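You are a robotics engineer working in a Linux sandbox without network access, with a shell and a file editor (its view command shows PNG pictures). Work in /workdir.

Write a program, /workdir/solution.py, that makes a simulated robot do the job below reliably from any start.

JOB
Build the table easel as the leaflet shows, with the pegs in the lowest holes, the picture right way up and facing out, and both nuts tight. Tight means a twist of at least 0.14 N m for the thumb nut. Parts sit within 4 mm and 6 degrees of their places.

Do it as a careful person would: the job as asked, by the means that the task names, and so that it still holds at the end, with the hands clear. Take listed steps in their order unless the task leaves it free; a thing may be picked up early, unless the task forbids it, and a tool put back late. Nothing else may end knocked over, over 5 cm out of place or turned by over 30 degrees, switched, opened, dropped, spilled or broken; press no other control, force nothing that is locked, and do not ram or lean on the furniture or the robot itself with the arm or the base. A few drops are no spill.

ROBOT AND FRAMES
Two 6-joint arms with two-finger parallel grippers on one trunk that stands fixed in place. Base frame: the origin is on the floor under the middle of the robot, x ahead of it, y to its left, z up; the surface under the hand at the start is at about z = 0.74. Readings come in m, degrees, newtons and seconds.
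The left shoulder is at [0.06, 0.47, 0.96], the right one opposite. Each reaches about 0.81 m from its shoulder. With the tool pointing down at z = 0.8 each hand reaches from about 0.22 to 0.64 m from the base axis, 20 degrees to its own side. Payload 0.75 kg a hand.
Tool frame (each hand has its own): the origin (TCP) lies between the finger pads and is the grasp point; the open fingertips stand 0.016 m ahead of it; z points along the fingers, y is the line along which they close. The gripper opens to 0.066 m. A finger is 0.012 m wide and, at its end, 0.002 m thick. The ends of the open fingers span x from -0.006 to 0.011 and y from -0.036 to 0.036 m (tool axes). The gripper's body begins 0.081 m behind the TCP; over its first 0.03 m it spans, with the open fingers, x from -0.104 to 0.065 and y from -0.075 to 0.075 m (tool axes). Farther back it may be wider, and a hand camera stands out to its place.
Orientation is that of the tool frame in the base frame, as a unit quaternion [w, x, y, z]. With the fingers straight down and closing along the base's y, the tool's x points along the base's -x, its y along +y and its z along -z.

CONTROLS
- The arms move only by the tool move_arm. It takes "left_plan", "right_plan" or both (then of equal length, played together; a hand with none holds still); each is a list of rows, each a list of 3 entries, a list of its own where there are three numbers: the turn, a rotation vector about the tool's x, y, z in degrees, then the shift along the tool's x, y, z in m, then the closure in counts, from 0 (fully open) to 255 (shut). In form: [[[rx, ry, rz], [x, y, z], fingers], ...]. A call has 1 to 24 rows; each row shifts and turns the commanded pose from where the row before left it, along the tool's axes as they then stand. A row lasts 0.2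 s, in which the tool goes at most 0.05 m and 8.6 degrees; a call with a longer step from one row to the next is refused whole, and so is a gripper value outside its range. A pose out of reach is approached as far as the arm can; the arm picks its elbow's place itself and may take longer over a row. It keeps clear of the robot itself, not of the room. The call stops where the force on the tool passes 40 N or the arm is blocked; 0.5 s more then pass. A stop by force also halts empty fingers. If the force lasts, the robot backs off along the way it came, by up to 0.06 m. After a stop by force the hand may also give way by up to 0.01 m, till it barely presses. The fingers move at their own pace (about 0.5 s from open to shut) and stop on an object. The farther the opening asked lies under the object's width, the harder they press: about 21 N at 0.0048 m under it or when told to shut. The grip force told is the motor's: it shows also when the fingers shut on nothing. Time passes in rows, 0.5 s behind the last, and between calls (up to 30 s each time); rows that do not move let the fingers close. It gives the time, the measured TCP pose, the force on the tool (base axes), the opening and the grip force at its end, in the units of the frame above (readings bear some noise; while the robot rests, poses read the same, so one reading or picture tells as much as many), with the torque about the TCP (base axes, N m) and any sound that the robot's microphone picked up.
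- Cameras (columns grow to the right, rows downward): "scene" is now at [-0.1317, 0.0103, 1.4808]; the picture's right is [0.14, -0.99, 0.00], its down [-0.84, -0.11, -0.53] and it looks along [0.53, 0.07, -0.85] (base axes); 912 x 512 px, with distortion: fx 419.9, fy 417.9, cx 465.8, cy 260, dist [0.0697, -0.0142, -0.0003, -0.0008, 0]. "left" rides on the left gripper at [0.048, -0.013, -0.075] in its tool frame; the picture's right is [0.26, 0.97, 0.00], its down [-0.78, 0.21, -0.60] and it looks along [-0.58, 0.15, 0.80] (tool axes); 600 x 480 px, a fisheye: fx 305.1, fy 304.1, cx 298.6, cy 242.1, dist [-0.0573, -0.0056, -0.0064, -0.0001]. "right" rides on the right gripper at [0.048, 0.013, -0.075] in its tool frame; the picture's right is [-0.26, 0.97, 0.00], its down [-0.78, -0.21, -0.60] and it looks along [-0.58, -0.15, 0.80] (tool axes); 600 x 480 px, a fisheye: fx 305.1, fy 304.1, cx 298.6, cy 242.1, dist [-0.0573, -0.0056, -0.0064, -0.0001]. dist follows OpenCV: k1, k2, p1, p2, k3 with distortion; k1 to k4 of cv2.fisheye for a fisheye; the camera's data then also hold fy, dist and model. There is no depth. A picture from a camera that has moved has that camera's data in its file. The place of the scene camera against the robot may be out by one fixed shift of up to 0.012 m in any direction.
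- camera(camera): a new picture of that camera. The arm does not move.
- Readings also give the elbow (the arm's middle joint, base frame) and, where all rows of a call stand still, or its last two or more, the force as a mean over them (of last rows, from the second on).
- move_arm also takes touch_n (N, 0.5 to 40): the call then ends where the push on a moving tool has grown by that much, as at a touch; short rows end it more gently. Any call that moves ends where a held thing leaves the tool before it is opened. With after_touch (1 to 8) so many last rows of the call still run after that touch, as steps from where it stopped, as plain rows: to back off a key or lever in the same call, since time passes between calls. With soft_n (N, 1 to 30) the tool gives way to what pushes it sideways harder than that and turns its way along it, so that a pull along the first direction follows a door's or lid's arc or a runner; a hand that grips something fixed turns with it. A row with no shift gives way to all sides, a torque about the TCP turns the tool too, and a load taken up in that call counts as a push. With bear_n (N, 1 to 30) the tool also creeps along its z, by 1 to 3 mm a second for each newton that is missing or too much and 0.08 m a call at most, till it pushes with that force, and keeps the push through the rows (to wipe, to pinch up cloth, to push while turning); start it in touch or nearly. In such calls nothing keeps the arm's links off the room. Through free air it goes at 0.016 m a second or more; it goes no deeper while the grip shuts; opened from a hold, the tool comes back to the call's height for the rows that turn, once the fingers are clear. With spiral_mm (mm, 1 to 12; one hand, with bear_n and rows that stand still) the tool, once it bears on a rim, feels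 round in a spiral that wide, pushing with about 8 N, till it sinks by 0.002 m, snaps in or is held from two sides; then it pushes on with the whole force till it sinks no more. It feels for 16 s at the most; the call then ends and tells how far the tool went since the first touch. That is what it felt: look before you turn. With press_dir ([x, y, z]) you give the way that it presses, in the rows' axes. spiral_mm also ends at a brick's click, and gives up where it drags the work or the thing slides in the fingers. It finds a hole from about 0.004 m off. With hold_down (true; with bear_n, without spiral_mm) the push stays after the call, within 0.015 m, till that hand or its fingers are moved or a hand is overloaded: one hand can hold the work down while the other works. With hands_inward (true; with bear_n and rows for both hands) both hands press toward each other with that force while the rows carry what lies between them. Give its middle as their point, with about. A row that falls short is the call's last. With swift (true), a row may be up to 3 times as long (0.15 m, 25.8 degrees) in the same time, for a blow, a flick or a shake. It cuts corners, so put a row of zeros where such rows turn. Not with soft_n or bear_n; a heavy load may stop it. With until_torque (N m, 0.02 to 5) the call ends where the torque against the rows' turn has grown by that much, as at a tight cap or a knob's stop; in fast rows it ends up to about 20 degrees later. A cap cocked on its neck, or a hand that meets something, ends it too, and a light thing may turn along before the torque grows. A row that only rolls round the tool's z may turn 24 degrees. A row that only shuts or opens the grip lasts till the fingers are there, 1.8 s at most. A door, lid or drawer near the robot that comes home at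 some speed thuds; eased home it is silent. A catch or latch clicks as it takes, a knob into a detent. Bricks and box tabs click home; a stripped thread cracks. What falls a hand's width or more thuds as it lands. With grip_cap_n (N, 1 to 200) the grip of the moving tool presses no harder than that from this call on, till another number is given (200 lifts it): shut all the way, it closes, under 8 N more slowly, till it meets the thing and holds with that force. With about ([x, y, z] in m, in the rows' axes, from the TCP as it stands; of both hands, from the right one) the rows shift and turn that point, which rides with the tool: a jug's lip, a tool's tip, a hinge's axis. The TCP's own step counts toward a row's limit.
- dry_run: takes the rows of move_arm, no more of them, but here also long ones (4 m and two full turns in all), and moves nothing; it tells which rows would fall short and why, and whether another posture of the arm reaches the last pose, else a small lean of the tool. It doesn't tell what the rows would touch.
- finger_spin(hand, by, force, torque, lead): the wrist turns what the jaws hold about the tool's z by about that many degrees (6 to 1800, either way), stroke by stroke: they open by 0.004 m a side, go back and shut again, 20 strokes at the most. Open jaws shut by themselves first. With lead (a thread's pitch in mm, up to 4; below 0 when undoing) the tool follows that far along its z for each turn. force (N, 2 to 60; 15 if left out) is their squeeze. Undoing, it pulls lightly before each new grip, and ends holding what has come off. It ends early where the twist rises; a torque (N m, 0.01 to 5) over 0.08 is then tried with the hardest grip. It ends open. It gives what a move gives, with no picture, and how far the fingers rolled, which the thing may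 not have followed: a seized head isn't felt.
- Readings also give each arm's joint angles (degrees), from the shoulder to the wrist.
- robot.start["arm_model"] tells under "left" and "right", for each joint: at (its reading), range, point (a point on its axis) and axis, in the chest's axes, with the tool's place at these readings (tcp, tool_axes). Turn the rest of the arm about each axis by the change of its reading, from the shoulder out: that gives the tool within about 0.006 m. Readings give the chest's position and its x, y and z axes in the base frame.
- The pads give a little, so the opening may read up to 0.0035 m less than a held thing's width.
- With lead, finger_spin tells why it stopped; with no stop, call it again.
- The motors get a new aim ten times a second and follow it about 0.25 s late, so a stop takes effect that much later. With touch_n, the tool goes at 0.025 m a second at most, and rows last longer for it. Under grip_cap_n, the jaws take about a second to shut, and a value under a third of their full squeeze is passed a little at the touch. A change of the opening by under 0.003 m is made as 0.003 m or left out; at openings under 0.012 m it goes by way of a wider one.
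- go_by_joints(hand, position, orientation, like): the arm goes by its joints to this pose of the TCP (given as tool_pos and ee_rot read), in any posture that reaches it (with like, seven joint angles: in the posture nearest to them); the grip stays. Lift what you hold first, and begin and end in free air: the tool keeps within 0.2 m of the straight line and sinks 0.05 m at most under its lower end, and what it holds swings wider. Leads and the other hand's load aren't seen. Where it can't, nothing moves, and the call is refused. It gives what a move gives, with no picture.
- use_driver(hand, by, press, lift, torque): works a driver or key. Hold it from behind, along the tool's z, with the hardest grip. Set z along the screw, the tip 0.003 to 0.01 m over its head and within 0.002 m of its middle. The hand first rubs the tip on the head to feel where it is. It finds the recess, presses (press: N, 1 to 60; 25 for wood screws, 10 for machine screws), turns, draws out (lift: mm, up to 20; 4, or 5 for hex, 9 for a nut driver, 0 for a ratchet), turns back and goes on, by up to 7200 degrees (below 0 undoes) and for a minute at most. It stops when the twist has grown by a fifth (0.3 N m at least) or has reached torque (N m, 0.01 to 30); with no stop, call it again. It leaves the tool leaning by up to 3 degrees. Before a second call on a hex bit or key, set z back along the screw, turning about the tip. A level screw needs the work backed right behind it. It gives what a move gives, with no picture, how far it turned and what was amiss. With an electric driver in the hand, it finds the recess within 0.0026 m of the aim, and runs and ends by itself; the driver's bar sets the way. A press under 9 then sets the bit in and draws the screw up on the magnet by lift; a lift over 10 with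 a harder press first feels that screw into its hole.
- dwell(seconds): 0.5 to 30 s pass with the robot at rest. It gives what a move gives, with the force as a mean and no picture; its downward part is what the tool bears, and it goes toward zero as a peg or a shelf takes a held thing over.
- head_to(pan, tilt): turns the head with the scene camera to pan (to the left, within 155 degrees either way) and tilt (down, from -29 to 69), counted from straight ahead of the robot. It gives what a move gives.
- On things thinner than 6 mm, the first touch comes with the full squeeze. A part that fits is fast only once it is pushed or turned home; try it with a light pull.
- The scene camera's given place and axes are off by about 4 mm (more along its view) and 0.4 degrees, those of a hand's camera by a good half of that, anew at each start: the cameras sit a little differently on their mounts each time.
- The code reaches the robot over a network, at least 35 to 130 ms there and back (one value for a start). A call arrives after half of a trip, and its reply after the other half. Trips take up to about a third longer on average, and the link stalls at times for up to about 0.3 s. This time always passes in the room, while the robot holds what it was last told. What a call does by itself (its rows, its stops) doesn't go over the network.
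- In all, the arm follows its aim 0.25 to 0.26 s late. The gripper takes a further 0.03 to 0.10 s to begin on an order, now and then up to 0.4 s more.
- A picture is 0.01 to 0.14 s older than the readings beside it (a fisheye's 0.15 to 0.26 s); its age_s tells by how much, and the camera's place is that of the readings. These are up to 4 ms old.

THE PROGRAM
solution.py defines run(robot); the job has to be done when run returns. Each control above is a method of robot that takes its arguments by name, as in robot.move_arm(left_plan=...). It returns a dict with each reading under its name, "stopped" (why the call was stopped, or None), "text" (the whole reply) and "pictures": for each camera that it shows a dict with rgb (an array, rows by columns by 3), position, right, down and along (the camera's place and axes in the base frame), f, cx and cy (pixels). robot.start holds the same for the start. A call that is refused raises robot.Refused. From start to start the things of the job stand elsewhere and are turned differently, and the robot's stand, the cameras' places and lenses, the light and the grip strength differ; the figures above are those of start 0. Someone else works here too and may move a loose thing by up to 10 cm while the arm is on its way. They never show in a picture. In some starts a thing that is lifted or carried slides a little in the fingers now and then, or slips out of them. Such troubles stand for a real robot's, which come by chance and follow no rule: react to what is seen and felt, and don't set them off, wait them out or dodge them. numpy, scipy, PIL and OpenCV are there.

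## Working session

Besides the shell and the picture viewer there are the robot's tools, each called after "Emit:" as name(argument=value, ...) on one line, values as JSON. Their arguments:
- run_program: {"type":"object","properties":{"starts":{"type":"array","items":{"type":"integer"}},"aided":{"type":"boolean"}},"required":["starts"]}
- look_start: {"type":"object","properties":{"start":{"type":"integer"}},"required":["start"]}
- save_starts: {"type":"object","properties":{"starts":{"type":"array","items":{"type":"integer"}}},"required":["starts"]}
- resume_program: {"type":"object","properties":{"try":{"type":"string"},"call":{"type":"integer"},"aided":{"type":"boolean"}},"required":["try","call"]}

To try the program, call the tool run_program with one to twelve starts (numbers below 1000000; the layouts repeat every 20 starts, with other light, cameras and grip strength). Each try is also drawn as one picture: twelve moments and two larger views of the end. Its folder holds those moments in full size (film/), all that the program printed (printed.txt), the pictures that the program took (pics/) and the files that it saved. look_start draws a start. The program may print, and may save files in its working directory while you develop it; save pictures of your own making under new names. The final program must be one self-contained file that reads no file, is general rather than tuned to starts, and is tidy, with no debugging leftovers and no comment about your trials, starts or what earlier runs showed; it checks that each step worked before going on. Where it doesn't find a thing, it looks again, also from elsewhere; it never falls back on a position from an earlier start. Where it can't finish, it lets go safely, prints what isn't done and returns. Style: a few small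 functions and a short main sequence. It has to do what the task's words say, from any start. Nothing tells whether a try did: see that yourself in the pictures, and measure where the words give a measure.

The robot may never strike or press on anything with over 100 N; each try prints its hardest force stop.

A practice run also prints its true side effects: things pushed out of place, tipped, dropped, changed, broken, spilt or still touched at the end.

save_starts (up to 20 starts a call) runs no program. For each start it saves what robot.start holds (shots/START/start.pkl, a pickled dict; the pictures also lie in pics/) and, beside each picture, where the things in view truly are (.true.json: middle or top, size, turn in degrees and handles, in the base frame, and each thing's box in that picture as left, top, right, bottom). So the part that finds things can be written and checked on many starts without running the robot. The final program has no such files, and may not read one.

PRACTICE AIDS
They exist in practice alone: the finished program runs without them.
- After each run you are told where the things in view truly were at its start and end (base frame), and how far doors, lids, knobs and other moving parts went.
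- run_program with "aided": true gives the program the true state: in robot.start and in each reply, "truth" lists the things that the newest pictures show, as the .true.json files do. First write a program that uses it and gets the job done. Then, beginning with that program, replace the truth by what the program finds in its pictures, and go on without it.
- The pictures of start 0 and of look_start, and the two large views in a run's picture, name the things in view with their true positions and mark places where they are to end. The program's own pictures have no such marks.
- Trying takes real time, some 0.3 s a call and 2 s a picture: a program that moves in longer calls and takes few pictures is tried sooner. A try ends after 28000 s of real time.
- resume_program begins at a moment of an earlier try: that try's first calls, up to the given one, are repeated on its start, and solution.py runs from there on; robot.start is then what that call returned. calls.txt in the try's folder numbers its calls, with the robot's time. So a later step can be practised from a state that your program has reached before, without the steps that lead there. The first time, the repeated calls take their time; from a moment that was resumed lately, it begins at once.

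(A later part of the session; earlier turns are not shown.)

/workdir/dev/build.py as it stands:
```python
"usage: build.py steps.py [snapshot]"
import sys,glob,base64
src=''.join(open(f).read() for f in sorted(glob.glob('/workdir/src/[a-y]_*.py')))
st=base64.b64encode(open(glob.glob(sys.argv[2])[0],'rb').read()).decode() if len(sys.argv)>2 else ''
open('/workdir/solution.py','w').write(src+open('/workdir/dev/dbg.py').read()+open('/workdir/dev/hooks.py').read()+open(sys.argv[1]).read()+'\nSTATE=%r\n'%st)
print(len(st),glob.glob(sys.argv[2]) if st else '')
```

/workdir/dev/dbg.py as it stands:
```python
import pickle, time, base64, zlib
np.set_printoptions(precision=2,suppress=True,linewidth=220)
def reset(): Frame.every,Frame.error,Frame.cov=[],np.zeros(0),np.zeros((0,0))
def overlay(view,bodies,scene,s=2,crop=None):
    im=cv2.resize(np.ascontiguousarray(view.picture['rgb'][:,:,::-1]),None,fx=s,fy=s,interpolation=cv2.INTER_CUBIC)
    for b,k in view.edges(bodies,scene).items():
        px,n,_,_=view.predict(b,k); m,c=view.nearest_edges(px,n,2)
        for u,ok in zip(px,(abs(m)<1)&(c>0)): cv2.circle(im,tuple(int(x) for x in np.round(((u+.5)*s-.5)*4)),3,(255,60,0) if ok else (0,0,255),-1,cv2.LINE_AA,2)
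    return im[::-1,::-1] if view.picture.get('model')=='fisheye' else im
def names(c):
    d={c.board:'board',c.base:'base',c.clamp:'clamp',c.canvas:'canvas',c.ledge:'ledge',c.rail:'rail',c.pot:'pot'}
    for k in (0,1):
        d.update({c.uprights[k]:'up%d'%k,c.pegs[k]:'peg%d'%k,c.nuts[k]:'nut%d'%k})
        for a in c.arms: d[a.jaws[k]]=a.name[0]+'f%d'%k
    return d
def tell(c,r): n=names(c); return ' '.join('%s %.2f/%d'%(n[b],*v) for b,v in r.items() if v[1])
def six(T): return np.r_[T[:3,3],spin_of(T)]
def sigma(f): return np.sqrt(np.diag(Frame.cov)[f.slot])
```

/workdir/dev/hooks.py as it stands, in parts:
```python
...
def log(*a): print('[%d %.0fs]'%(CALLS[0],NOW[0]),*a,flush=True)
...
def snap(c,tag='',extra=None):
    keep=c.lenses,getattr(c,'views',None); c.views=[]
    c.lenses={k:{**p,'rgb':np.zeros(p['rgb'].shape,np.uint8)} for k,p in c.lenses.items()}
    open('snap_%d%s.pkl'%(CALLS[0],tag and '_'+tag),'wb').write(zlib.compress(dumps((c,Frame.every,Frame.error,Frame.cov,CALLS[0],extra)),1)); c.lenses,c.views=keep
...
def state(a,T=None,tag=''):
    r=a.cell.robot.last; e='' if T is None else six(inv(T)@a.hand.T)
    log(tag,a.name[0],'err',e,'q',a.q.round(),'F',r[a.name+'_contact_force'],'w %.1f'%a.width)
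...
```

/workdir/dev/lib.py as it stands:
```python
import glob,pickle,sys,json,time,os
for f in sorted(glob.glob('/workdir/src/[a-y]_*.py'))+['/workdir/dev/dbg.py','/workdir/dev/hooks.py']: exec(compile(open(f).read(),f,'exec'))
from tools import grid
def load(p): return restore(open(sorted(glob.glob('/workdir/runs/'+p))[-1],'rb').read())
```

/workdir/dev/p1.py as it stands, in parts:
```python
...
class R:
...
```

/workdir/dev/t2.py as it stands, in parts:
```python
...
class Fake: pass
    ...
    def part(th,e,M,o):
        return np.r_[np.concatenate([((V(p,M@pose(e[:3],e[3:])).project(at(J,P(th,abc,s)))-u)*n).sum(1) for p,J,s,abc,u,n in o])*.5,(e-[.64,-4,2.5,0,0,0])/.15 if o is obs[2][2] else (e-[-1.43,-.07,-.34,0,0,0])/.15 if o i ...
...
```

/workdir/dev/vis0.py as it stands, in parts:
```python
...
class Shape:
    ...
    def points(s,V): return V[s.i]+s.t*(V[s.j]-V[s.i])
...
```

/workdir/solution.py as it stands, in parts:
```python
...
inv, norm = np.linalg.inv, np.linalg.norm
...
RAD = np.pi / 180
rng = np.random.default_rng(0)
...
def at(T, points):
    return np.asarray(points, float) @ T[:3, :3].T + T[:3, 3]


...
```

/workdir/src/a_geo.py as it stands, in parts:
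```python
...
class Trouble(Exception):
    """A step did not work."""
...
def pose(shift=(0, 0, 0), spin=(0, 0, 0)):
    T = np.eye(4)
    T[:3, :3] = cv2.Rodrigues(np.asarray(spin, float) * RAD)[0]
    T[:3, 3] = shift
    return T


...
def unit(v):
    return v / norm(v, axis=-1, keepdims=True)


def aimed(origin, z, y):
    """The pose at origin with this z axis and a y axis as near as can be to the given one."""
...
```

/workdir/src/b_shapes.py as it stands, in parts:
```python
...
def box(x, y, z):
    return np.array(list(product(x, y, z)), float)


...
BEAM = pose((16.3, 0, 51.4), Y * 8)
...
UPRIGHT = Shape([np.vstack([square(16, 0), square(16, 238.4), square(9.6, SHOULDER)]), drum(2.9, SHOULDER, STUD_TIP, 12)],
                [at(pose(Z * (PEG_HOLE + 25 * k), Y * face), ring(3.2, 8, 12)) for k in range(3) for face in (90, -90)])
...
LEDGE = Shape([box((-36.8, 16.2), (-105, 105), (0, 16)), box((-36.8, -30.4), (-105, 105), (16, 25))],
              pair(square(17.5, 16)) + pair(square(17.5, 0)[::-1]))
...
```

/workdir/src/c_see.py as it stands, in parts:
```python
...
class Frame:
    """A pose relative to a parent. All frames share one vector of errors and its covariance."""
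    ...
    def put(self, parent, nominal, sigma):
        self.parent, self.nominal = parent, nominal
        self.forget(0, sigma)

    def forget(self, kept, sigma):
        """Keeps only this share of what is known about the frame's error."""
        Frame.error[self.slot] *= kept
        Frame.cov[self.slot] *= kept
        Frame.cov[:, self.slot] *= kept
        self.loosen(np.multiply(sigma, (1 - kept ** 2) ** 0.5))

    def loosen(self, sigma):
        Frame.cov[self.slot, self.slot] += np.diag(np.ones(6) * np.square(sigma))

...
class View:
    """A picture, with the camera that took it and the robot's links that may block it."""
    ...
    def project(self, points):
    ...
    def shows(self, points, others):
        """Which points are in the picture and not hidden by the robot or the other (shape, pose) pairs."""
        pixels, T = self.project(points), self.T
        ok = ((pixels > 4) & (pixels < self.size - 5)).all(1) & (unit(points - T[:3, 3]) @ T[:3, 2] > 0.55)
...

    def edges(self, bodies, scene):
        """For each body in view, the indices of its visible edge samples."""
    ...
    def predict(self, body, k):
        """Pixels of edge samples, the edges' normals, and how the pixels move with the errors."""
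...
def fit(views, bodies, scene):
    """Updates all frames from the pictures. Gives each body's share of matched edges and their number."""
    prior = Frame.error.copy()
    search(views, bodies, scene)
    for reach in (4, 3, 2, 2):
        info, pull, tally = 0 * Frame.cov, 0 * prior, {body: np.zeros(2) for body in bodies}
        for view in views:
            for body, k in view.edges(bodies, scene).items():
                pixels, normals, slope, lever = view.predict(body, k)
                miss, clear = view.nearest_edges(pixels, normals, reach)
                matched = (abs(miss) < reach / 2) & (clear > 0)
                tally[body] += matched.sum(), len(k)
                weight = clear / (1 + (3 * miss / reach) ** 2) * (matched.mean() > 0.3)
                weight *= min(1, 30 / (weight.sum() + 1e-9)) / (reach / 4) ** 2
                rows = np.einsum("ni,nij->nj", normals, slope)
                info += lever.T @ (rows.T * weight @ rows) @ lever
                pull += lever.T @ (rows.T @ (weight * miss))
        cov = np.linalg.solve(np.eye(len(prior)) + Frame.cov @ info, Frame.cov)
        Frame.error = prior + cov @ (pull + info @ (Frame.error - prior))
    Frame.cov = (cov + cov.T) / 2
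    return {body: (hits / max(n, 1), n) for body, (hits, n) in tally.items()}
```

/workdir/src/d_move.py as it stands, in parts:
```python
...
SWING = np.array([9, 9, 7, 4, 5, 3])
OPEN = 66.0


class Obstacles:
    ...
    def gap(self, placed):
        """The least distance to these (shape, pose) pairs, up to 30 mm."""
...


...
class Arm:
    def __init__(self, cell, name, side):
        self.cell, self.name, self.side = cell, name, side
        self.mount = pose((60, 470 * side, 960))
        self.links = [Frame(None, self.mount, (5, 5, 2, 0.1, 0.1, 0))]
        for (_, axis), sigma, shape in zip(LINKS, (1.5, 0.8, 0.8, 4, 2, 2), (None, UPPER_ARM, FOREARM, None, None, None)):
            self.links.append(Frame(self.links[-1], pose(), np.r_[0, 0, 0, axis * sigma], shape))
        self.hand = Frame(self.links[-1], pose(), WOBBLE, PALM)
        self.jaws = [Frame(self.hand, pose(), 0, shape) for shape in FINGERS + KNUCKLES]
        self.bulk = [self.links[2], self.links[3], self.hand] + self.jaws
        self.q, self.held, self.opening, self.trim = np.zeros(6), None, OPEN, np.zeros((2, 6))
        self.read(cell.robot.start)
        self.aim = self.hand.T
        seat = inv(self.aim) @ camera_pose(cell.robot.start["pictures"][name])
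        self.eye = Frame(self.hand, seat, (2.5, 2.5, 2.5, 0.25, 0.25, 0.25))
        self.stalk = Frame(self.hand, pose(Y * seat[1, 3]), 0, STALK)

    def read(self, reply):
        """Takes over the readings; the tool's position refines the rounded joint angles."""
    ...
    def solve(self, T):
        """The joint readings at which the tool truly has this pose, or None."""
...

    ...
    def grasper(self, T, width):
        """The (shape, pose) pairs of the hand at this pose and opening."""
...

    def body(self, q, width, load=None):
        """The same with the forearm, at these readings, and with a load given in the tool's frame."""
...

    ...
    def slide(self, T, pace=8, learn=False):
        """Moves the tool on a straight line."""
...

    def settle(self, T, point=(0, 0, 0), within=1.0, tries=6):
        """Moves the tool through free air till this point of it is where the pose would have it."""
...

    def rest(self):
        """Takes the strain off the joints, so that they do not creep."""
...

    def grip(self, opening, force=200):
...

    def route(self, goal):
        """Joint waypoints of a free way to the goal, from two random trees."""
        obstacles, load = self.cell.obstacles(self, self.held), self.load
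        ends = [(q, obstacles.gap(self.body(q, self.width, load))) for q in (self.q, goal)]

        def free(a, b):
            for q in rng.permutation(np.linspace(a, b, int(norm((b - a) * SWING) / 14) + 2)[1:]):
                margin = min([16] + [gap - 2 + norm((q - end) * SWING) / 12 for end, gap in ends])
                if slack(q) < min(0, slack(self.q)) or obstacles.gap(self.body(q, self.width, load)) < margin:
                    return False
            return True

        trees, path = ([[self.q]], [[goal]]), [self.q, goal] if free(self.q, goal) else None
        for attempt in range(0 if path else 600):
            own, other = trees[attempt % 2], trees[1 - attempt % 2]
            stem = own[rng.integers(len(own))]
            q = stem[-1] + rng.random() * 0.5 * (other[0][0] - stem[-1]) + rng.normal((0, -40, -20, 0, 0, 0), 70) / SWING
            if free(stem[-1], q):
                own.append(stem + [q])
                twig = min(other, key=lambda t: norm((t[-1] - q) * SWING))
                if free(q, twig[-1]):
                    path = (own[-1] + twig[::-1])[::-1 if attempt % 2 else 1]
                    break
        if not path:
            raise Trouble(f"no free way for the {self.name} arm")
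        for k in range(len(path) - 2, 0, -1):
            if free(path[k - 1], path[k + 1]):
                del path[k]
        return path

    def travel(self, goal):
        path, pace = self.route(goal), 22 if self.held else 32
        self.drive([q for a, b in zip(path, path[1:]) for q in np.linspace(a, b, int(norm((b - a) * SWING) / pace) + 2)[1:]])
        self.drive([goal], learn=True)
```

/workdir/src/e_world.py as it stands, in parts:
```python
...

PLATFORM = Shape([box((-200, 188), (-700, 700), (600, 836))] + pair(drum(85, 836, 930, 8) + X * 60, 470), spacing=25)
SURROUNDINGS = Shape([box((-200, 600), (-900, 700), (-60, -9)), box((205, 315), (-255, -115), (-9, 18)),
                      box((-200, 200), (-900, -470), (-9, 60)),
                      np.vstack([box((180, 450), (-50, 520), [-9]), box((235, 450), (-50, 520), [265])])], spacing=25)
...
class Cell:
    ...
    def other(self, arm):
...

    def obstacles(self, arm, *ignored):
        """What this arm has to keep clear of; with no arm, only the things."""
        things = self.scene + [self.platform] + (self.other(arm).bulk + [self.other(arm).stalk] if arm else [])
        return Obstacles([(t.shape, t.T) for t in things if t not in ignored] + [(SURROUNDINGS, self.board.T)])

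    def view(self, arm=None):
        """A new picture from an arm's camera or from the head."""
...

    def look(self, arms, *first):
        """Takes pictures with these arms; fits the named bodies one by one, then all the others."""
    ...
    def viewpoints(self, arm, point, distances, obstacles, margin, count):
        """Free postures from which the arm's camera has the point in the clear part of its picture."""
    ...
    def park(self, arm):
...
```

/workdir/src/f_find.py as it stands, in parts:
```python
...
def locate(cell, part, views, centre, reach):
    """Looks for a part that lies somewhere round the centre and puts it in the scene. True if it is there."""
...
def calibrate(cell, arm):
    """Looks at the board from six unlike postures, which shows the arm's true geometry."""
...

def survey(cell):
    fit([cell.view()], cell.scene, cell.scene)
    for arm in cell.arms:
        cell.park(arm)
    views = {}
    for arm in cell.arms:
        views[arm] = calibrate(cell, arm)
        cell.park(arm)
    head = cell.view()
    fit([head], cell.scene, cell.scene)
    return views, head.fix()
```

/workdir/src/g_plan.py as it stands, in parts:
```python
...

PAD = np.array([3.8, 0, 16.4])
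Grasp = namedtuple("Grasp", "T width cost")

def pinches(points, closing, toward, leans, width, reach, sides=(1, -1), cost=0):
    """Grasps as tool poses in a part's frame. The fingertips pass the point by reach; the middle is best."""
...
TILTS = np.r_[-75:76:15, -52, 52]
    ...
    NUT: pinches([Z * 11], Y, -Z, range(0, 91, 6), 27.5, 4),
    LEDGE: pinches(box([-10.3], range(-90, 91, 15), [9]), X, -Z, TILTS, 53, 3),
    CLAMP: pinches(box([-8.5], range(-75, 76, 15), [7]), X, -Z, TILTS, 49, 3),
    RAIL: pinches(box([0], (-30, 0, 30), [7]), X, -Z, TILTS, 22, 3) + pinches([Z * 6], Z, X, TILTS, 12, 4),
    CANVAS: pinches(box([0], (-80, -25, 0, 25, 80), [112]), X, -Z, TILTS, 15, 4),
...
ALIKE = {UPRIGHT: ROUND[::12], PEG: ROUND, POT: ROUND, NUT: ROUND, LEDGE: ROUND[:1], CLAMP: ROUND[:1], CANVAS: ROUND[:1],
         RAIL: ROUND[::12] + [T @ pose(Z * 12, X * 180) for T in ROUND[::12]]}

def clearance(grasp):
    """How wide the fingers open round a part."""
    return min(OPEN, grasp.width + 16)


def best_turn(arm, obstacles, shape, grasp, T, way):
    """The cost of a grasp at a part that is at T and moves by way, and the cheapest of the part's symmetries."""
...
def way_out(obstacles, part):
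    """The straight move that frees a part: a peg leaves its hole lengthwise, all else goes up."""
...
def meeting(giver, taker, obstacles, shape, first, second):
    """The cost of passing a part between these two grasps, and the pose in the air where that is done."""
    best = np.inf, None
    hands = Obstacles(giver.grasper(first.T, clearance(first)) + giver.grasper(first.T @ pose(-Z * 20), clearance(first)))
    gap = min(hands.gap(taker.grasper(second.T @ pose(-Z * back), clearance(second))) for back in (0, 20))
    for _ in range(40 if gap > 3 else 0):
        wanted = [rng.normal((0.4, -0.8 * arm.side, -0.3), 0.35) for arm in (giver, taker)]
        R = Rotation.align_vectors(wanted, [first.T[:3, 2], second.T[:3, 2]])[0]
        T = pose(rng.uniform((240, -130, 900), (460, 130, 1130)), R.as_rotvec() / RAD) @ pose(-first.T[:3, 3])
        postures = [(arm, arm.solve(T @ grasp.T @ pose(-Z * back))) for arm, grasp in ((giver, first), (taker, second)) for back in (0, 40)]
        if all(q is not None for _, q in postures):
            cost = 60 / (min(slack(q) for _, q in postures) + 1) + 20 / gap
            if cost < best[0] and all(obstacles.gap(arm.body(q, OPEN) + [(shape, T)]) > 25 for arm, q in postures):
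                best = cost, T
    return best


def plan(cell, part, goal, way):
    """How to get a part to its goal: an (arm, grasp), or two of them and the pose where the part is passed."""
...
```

View /workdir/v/a.png

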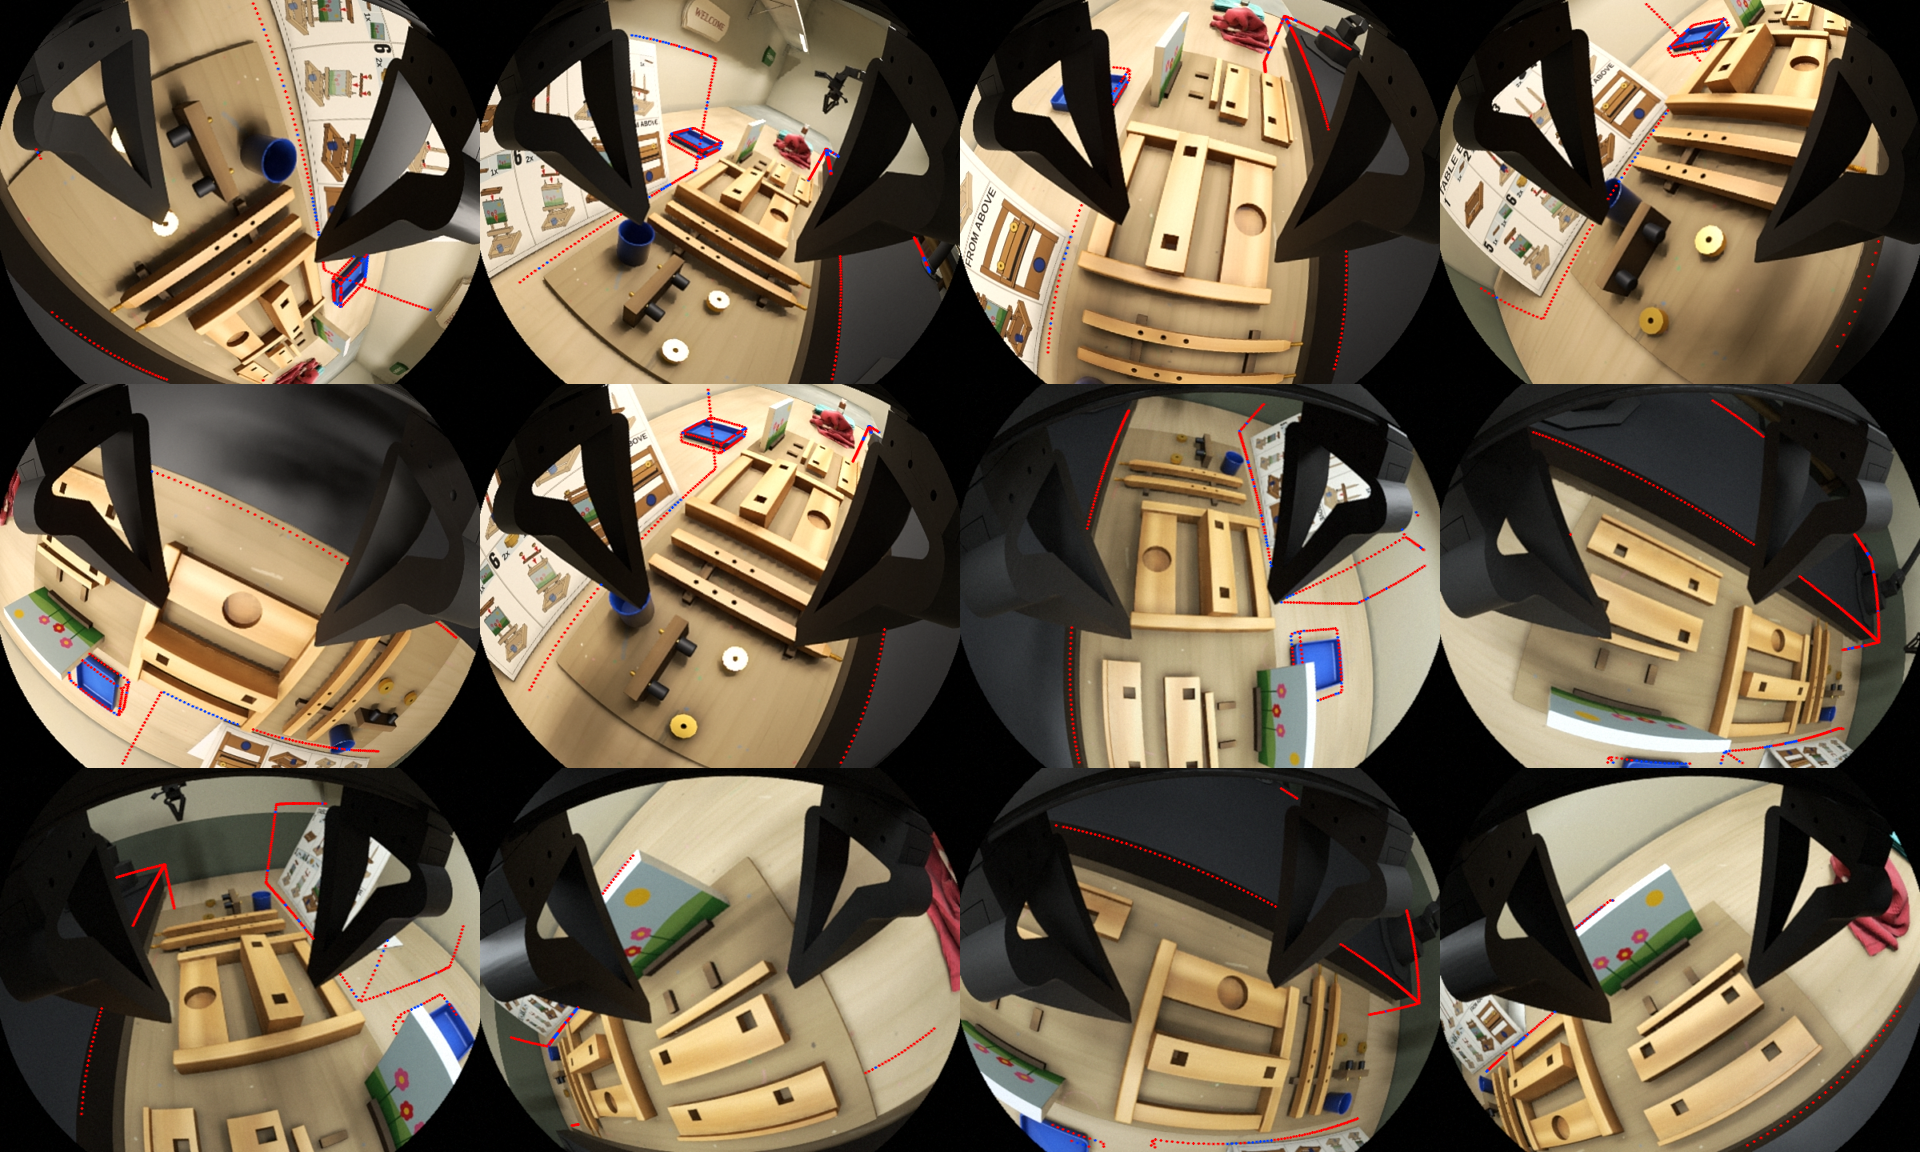

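```bash
cd /workdir/dev; export OMP_NUM_THREADS=1; cat > l3.py <<'E'
from lib import *
out=[]
for run in ('010_start0','010_start3'):
  c=load(run+'/snap_*_views.pkl'); (L,R),head=c.extra
  xs=np.arange(160,205,1.); zs=np.arange(780,860,1.)
  S=np.zeros((len(zs),len(xs)))
  for v in L+R+[head]:
    v.fixed=(v.fixed[0],v.fixed[1][:-1])
    im=np.log(cv2.GaussianBlur(v.picture['rgb'].astype(np.float32),(0,0),0.8)+10)
    g=np.sqrt(sum(norm(cv2.Sobel(im,-1,*o),axis=2)**2 for o in ((1,0),(0,1))))
    ys=np.arange(-400,400,10.); P=np.c_[np.full(len(ys),188),ys,np.full(len(ys),836)]
    ok=v.shows(P,[(b.shape,b.T) for b in c.scene]); ys=ys[ok]
    if len(ys)<8: continue
    for i,z in enumerate(zs):
      for j,x in enumerate(xs):
        u=v.project(np.c_[np.full(len(ys),x),ys,np.full(len(ys),z)]).astype(np.float32)
        S[i,j]+=min(np.median(cv2.remap(g,u[None],None,cv2.INTER_LINEAR)),.6)
  print(run,six(c.board.T),[Frame.error[a.links[0].slot][:3] for a in c.arms])
  for k in np.argsort(-S.ravel())[:6]: print(xs[k%len(xs)],zs[k//len(xs)],S.ravel()[k])
  out.append(cv2.resize((S[::-1]/S.max()*255).astype(np.uint8),None,fx=6,fy=6,interpolation=0))
cv2.imwrite('/workdir/v/a.png',np.hstack(out))
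E
python l3.py
```

```text
010_start0 [344.04  46.48 749.08   0.     0.    -0.45] [array([-5.8 ,  2.13, -0.09]), array([1.41, 1.25, 0.45])]
182.0 833.0 6.198569887876509
182.0 834.0 6.179071837663649
181.0 833.0 6.1759084999561304
183.0 836.0 6.14477383494377
183.0 835.0 6.135964089632033
180.0 831.0 6.125852927565574
010_start3 [438.76 -51.98 749.28   0.     0.     0.1 ] [array([ 1.57, -2.18,  0.01]), array([ 1.68, -1.29, -0.73])]
185.0 843.0 6.457782596349714
185.0 842.0 6.429307484626769
186.0 843.0 6.425614148378371
185.0 841.0 6.3682286620140065
186.0 844.0 6.3480081200599665
184.0 840.0 6.324588775634765
```

View /workdir/v/a.png

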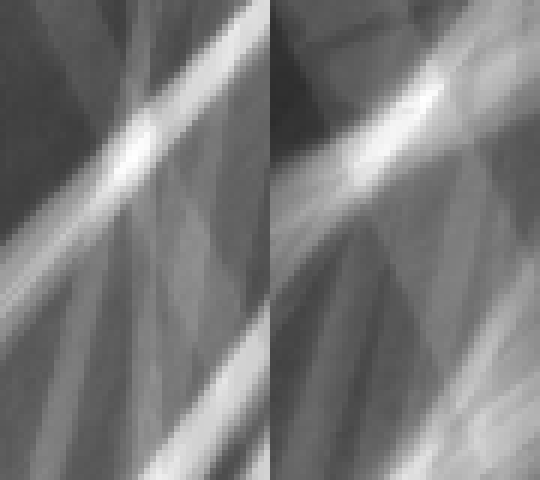

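```bash
cd /workdir/src; python - <<'E'
s=open('e_world.py').read()
s=s.replace("(-200, 188), (-700, 700), (600, 836)","(-200, 182), (-700, 700), (600, 835)")
open('e_world.py','w').write(s)
s=open('g_plan.py').read()
s=s.replace("""    LEDGE: pinches(box([-10.3], range(-90, 91, 15), [9]), X, -Z, TILTS, 53, 3),
""","""    LEDGE: pinches(box([-10.3], range(-90, 91, 15), [9]), X, -Z, TILTS, 53, 3)
    + pinches(box([-10.3], (-45, 0, 45), [10]), unit(X - Z * 0.12), -Z - X * 0.12, [0], 53, 3, cost=3),
""")
s=s.replace('''def clearance(grasp):
    """How wide the fingers open round a part."""
    return min(OPEN, grasp.width + 16)


''','').replace("clearance(grasp)","grasp.width + 9").replace("clearance(first)","first.width + 12").replace("clearance(second)","second.width + 16")
s=s.replace("""        R = Rotation.align_vectors(wanted, [first.T[:3, 2], second.T[:3, 2]])[0]
        T = pose(rng.uniform((240, -130, 900), (460, 130, 1130)), R.as_rotvec() / RAD) @ pose(-first.T[:3, 3])
""","""        spot, axes = rng.uniform((240, -130, 900), (460, 130, 1130)), [first.T[:3, 2], rng.normal(second.T[:3, 2], 0.2)]
        T = aimed(spot, np.subtract(*wanted), np.add(*wanted)) @ inv(aimed(first.T[:3, 3], np.subtract(*axes), np.add(*axes)))
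""")
open('g_plan.py','w').write(s)
E
cd ../dev; export OMP_NUM_THREADS=1; (python p1.py "[(489,0,0,0),(439,-50,0,1)]" > /tmp/a.txt &  python p1.py "[(339,50,0,1),(339,-50,0,0)]" > /tmp/b.txt; wait); cat /tmp/a.txt /tmp/b.txt | grep -E "==|ledge|clamp|rail|up0"
```

```text
== 489 0 0
up0 15.6 l 2.5 [ -1.   0. 100.] z[-1.   0.  -0.3] x[-0.3  0.   1. ] r 2.0 [  1.   0. 135.] z[ 1.   0.  -0.3] x[0.3 0.  1. ] [411.  55. 978.] 3s
ledge 19.5 r 2.9 [-10.   0.  10.] z[ 0.  0. -1.] x[0. 1. 0.] l 6.0 [-10.  61.  10.] z[ 0.  -0.9 -0.5] x[ 0.  -0.5  0.9] [ 291.  -68. 1058.] 18s
clamp 16.7 r 2.2 [-8. -0.  8.] z[ 0.   0.5 -0.9] x[ 0.  -0.9 -0.5] l 4.0 [-8. 31.  7.] z[ 0.  -1.  -0.3] x[ 0.  -0.3  1. ] [ 304.   58. 1009.] 14s
rail 17.4 r 2.7 [ 0. -0.  8.] z[ 0.   0.3 -1. ] x[ 0.  -1.  -0.3] l 4.3 [ 0. 31.  5.] z[ 0.  -1.   0.3] x[ 0.  -0.3 -1. ] [ 328.   32. 1089.] 9s
== 439 -50 0
up0 14.8 l 2.4 [ -1.   0. 100.] z[-1.   0.  -0.3] x[-0.3  0.   1. ] r 1.5 [  1.   0. 135.] z[ 1.   0.  -0.3] x[0.3 0.  1. ] [320.  13. 977.] 3s
ledge 12.1 r 6.9 [-10. -61.  10.] z[ 0.   0.7 -0.7] x[0.  0.7 0.7]  2s
clamp 20.0 r 5.5 [-8.  0.  8.] z[ 0.  0. -1.] x[0. 1. 0.] l 3.5 [-8. 31.  7.] z[ 0.  -1.  -0.3] x[ 0.   0.3 -1. ] [ 343. -104. 1120.] 10s
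rail 18.4 r 3.8 [0. 0. 6.] z[ 1.  -0.3  0. ] x[-0.3 -1.   0. ] l 3.7 [ -0. -31.   5.] z[0.  1.  0.3] x[-0.  -0.3  1. ] [ 392.   93. 1127.] 10s
== 339 50 0
up0 4.6 l 1.9 [ -1.   0. 135.] z[-1.  0.  0.] x[0. 0. 1.]  0s
ledge inf   1s
clamp 19.6 r 5.6 [-8.  0.  8.] z[ 0.  0. -1.] x[0. 1. 0.] l 3.7 [-8. 61.  8.] z[ 0.  -0.8 -0.6] x[ 0.   0.6 -0.8] [ 401.  -38. 1101.] 5s
rail 20.1 r 4.5 [ 0. -0.  6.] z[ 0.9 -0.5  0. ] x[ 0.5  0.9 -0. ] l 1.7 [-0. -1.  7.] z[ 0.   1.  -0.3] x[0.  0.3 1. ] [ 319.  -22. 1097.] 2s
== 339 -50 0
up0 14.2 l 2.0 [ -1.   0. 100.] z[-1.  0.  0.] x[0. 0. 1.] r 1.3 [  0.   1. 134.] z[ 0.   0.7 -0.7] x[0.  0.7 0.7] [ 374.    3. 1019.] 3s
ledge 24.6 r 10.0 [-10.   0.  11.] z[-0.1  0.  -1. ] x[0. 1. 0.] l 4.2 [-10.  46.   9.] z[ 0.  -1.  -0.3] x[ 0.   0.3 -1. ] [ 331.   16. 1062.] 5s
clamp 6.2 r 4.3 [-8. -1.  8.] z[ 0.   0.7 -0.7] x[ 0.  -0.7 -0.7]  2s
rail 4.0 r 2.3 [-0. -0.  8.] z[ 0.   0.5 -0.9] x[-0.  -0.9 -0.5]  1s
```

```bash
cd /workdir/src; cat > h_hand.py <<'E'


# ---------------------------------------------------------------- handling

SHIFTED = (1.5, 1.5, 1.5, 2, 2, 2)
SLIPPED = (0.5, 0.2, 0.5, 0.4, 1, 0.4)


def sight(cell, arms, part, sigma):
    """Looks at a part that may have moved by about sigma, on the table or in the fingers."""
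    (part.parent if any(arm.held is part for arm in cell.arms) else part).loosen(sigma)
    share, count = cell.look(arms, [part])[part]
    if count > 15 and share < 0.4:
        raise Trouble("a part is not where it was")


def pick(cell, arm, part, grasp, force):
    """Grips a part, from where it lies or from the other hand, and lifts it."""
    giver = cell.other(arm) if cell.other(arm).held is part else None
    obstacles = cell.obstacles(arm, part)
    way = way_out(obstacles, part)
    opening = max(np.minimum(OPEN, grasp.width + np.arange(8, 22, 2)),
                  key=lambda w: min(obstacles.gap(arm.grasper(part.T @ grasp.T, w)), (w - grasp.width) / 2))
    arm.grip(opening)
    arm.travel(arm.solve(part.T @ grasp.T @ pose(-Z * 35)))
    for back, sigma in ((14, SHIFTED), (0, SLIPPED)):
        sight(cell, [arm, giver] if giver else [arm], part, sigma)
        arm.settle(part.T @ grasp.T @ pose(-Z * back), PAD, 1 + back / 14)
    arm.rest()
    arm.grip(0, force)
    if abs(arm.width + 1.5 - grasp.width) > 4:
        raise Trouble("the fingers missed a part")
    arm.hold(part)
    if giver:
        giver.held = None
        withdraw(giver)
    else:
        arm.slide(pose(way) @ arm.hand.T, 5)
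    sight(cell, [arm], part, SHIFTED)


def withdraw(arm, margin=12):
    arm.grip(min(OPEN, arm.width + margin))
    arm.slide(arm.hand.T @ pose(-Z * 35))


def fetch(cell, part, goal, way, force):
    """Gets the part into a hand that can bring it to its goal, and gives that arm."""
    _, legs, meeting_place = plan(cell, part, goal, way)
    (arm, grasp), (last, last_grasp) = legs[0], legs[-1]
    cell.park(cell.other(arm))
    pick(cell, arm, part, grasp, force)
    if last is not arm:
        arm.travel(arm.solve(meeting_place @ grasp.T))
        pick(cell, last, part, last_grasp, force)
        cell.park(arm)
    return last


def knowledge(view, body, point, radius, scene):
    """What a view tells about the position of the body's edges near the point, as an information matrix."""
    k = view.edges([body], scene).get(body, np.zeros(0, int))
    k = k[norm(at(body.T, body.shape.points[k]) - point, axis=1) < radius]
    _, normals, slope, _ = view.predict(body, k)
    rows = np.einsum("ni,nij->nj", normals, slope[..., :3])
    return rows.T @ rows * min(1, 30 / (len(k) + 1))


def watch(cell, arm, groups, point, radius, tools):
    """Brings the other arm's camera to where it best adds to this arm's, clear of the tool poses to come."""
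    helper, own = cell.other(arm), View(cell.lenses[arm.name], arm.eye, arm.bulk)
    swept = [p for T in tools if arm.solve(T) is not None for p in arm.body(arm.solve(T), OPEN, arm.load)]
    known = [0.3 * np.eye(3) + sum(knowledge(own, b, point, radius, cell.scene) for b in group) / 2 for group in groups]
    choice = cell.viewpoints(helper, point, (100 + radius / 2, 200 + radius), cell.obstacles(helper, also=swept), 22, 50)
    ranked = sorted(choice, key=lambda c: sum(np.trace(inv(info + sum(knowledge(c[1], b, point, radius, cell.scene) for b in group)))
                                              for info, group in zip(known, groups)))
    helper.grip(OPEN)
    for q, _ in ranked[:4]:
        try:
            return helper.travel(q)
        except Trouble:
            continue
E
python - <<'E'
s=open('d_move.py').read()
s=s.replace("""        self.stalk = Frame(""","""        self.clasp = Frame(self.hand, pose(PAD - Z * 5))
        self.stalk = Frame(""")
s=s.replace("OPEN = 66.0\n","OPEN, PAD = 66.0, np.array([3.8, 0, 16.4])\n")
s=s.replace("""    def route(self""","""    def hold(self, part):
        T, self.held = part.T, part
        self.clasp.forget(0, 0)
        part.put(self.clasp, inv(self.clasp.T) @ T, 0)

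    def route(self""")
s=s.replace("""    def travel(self, goal):
""","""    def travel(self, goal):
        if goal is None:
            raise Trouble(f"the {self.name} arm does not reach")
""")
open('d_move.py','w').write(s)
s=open('g_plan.py').read()
s=s.replace("PAD = np.array([3.8, 0, 16.4])\n","")
open('g_plan.py','w').write(s)
s=open('e_world.py').read()
s=s.replace("def obstacles(self, arm, *ignored):","def obstacles(self, arm, *ignored, also=()):").replace("[(SURROUNDINGS, self.board.T)])","[(SURROUNDINGS, self.board.T), *also])")
open('e_world.py','w').write(s)
s=open('f_find.py').read()
s=s[:s.index("def survey")]+'''def survey(cell):
    """Calibrates the arms and finds the parts that have no fixed place on the board."""
    fit([cell.view()], cell.scene, cell.scene)
    for arm in cell.arms:
        cell.park(arm)
    views = []
    for arm in cell.arms:
        views += calibrate(cell, arm)
        cell.park(arm)
    for part, centre, reach in ((cell.ledge, (-100, -265, 0), 70), (cell.rail, (60, -265, 0), 70), (cell.pot, (0, 340, 0), 150),
                                *((nut, (-50, 340, 0), 130) for nut in cell.nuts)):
        views.sort(key=lambda view: -unit(at(inv(view.T) @ cell.board.T, centre))[2])
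        locate(cell, part, views[:3], centre, reach)
'''
open('f_find.py','w').write(s)
E
cd ../dev; cat > s2.py <<'E'
def steps(c):
    survey(c)
    for b in c.scene: log(names(c)[b],six(inv(c.board.T)@b.T))
    log(six(c.board.T)); snap(c,'survey')
    part=c.uprights[1]
    seat=lambda h=0: c.base.T@BEAM@pose((0,60,h))
    a=fetch(c,part,seat(-36),seat()[:3,2]*50,200)
    log('inhand',six(a.load[1]),a.width,Frame.error[a.clasp.slot]); snap(c,'held')
    S=min(ALIKE[UPRIGHT],key=lambda S:a.solve(seat(15)@S@inv(a.load[1])) is None)
    tool=lambda h: seat(h)@S@inv(a.load[1])
    a.travel(a.solve(tool(20)))
    watch(c,a,([part],[c.base]),seat()[:3,3],40,[tool(-36),tool(-36)@pose(-Z*40)])
    for h in (8,3,3):
        sight(c,c.arms,part,SLIPPED); log('rel',six(inv(seat()@S)@part.T),Frame.error[a.clasp.slot])
        a.settle(tool(h),a.load[1][:3,3],0.4); state(a,tool(h))
    sight(c,c.arms,part,SLIPPED); log('rel',six(inv(seat()@S)@part.T),Frame.error[a.clasp.slot])
    snap(c,'hover')
E
python build.py s2.py
```

```text
0 
```

Emit:
run_program(starts=[5], aided=true)

```text
start 5: the program ran to its end; ended at 241 s after 129 calls; force stops 0; side effects: easel upright1 is still touched; picture: runs/011_start5/film.png
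truly, at the start (base frame, m): easel upright middle [0.478, 0.115, 0.769], turned -90.0 degrees; ledge peg middle [0.528, 0.293, 0.777], turned -90.0 degrees; easel upright middle [0.478, 0.165, 0.769], turned -90.0 degrees; ledge peg middle [0.528, 0.237, 0.777], turned -90.0 degrees; canvas ledge middle [0.393, -0.315, 0.761], turned -90.0 degrees; flower canvas middle [0.614, -0.315, 0.812], turned -90.0 degrees; canvas clamp bar middle [0.477, -0.315, 0.762], turned -90.0 degrees; easel head rail middle [0.549, -0.315, 0.764], turned -90.0 degrees; blue dipper pot middle [0.563, 0.367, 0.768], turned 116.0 degrees; thumb nut middle [0.361, 0.212, 0.756], turned 100.0 degrees; thumb nut middle [0.472, 0.294, 0.756], turned -156.0 degrees; easel base middle [0.519, -0.05, 0.776], turned -90.0 degrees; easel work board middle [0.489, -0.05, 0.764], turned -90.0 degrees
truly, at the end (base frame, m): easel upright middle [0.478, 0.115, 0.769], turned -90.0 degrees; ledge peg middle [0.528, 0.293, 0.777], turned -90.0 degrees; easel upright middle [0.555, 0.01, 0.94], turned 90.0 degrees; ledge peg middle [0.528, 0.237, 0.777], turned -90.0 degrees; canvas ledge middle [0.393, -0.315, 0.761], turned -90.0 degrees; flower canvas middle [0.614, -0.315, 0.812], turned -90.0 degrees; canvas clamp bar middle [0.477, -0.315, 0.762], turned -90.0 degrees; easel head rail middle [0.549, -0.315, 0.764], turned -90.0 degrees; blue dipper pot middle [0.563, 0.367, 0.768], turned 116.0 degrees; thumb nut middle [0.361, 0.212, 0.756], turned 100.0 degrees; thumb nut middle [0.472, 0.294, 0.756], turned -156.0 degrees; easel base middle [0.519, -0.05, 0.776], turned -90.0 degrees; easel work board middle [0.489, -0.05, 0.764], turned -90.0 degrees; blue tray middle [0.749, -0.235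, 0.752], turned -90.0 degrees; easel leaflet middle [0.827, 0.133, 0.873], turned -102.0 degrees
[10 22s] look ['l'] lf0 0.78/80 lf1 0.78/78
[14 30s] look ['l'] lf0 0.78/79 lf1 0.74/78
[18 37s] look ['l'] lf0 0.77/79 lf1 0.54/78
[23 47s] look ['l'] lf0 0.77/79 lf1 0.51/78
[27 54s] look ['l'] lf0 0.76/79 lf1 0.78/78
[33 72s] look ['l'] lf0 0.71/79 lf1 0.79/78
[41 90s] look ['r'] rf0 0.82/76 rf1 0.78/77
[47 105s] look ['r'] rf0 0.80/76 rf1 0.74/77
[53 123s] look ['r'] rf0 0.79/76 rf1 0.65/77
[57 130s] look ['r'] rf0 0.57/76 rf1 0.69/77
[62 139s] look ['r'] rf0 0.76/76 rf1 0.71/77
[66 147s] look ['r'] rf0 0.58/76 rf1 0.74/77
[68 153s] board [-0. -0.  0.  0.  0.  0.]
[68 153s] base [29.98 -0.31  0.1   0.03  0.04 -0.03]
[68 153s] clamp [  -3.15 -265.54    9.39    0.01   -0.07   -0.09]
[68 153s] canvas [ 125.71 -265.53   -0.1    -0.02   -0.42    0.09]
[68 153s] up0 [124.85 165.19  20.24  -0.   -89.96  -0.03]
[68 153s] up1 [124.77 215.2   20.16   0.03 -89.88  -0.14]
[68 153s] peg0 [ 35.72 287.52  26.86   0.4  -92.57   0.43]
[68 153s] peg1 [ 35.57 343.55  27.22  -0.4  -92.91  -0.43]
[68 153s] ledge [ -86.44 -264.88   -0.16    0.62    0.61    0.13]
[68 153s] rail [  61.25 -265.63    9.8    -0.19   -0.32   -0.11]
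[68 153s] pot [ 73.93 413.08  -2.79 -17.52   1.32  -0.43]
[68 153s] nut0 [-15.48 346.88   0.66  -3.15   0.19   0.09]
[68 153s] [490.39 -52.24 748.68   0.    -0.     0.36]
[74 180s] look ['l'] up1 0.97/180
[79 185s] look ['l'] up1 0.86/177 base 0.46/68
[90 197s] look ['l'] up1 0.84/176
[90 197s] inhand [-125.97    0.16   47.75   -0.31  104.74   -0.3 ] 15.6 [-0.32 -0.61  0.17 -0.41 -0.16  0.04]
[101 218s] look ['l', 'r'] up1 0.98/367
[101 218s] rel [-0.86  2.75 34.34  1.2   0.56  0.83] [ 0.23 -0.75 -0.25  0.59 -0.09 -0.24]
[105 224s]  l err [ 0.26  0.56 -0.06 -0.16  0.08  0.24] q [-56.  47.  63.  74.  51.  86.] F [-6.2, 11.4, -0.1] w 15.2
[109 225s] look ['l', 'r'] up1 0.95/393
[109 225s] rel [-0.33 -0.14  8.11 -0.37  0.07 -0.34] [-0.2  -0.7   0.06  0.43 -0.13 -0.18]
[115 232s]  l err [ 0.93 -0.04 -0.55 -0.11 -0.07 -0.18] q [-56.  47.  63.  74.  51.  85.] F [-5.7, 8.7, 1.5] w 15.2
[119 233s] look ['l', 'r'] up1 0.93/401
[119 233s] rel [ 0.72  0.22  3.98 -0.   -0.07 -0.22] [-0.24 -0.69  0.1   0.32 -0.12 -0.15]
[125 239s]  l err [ 2.45  0.12 -1.45  0.04  0.08 -0.23] q [-56.  47.  63.  74.  52.  85.] F [7.7, -12.8, -4.0] w 15.2
[129 241s] look ['l', 'r'] up1 0.94/399
[129 241s] rel [0.41 0.55 5.57 0.31 0.1  0.16] [-0.17 -0.69  0.06  0.3  -0.15 -0.13]
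```

View /workdir/runs/011_start5/look_0129.jpg

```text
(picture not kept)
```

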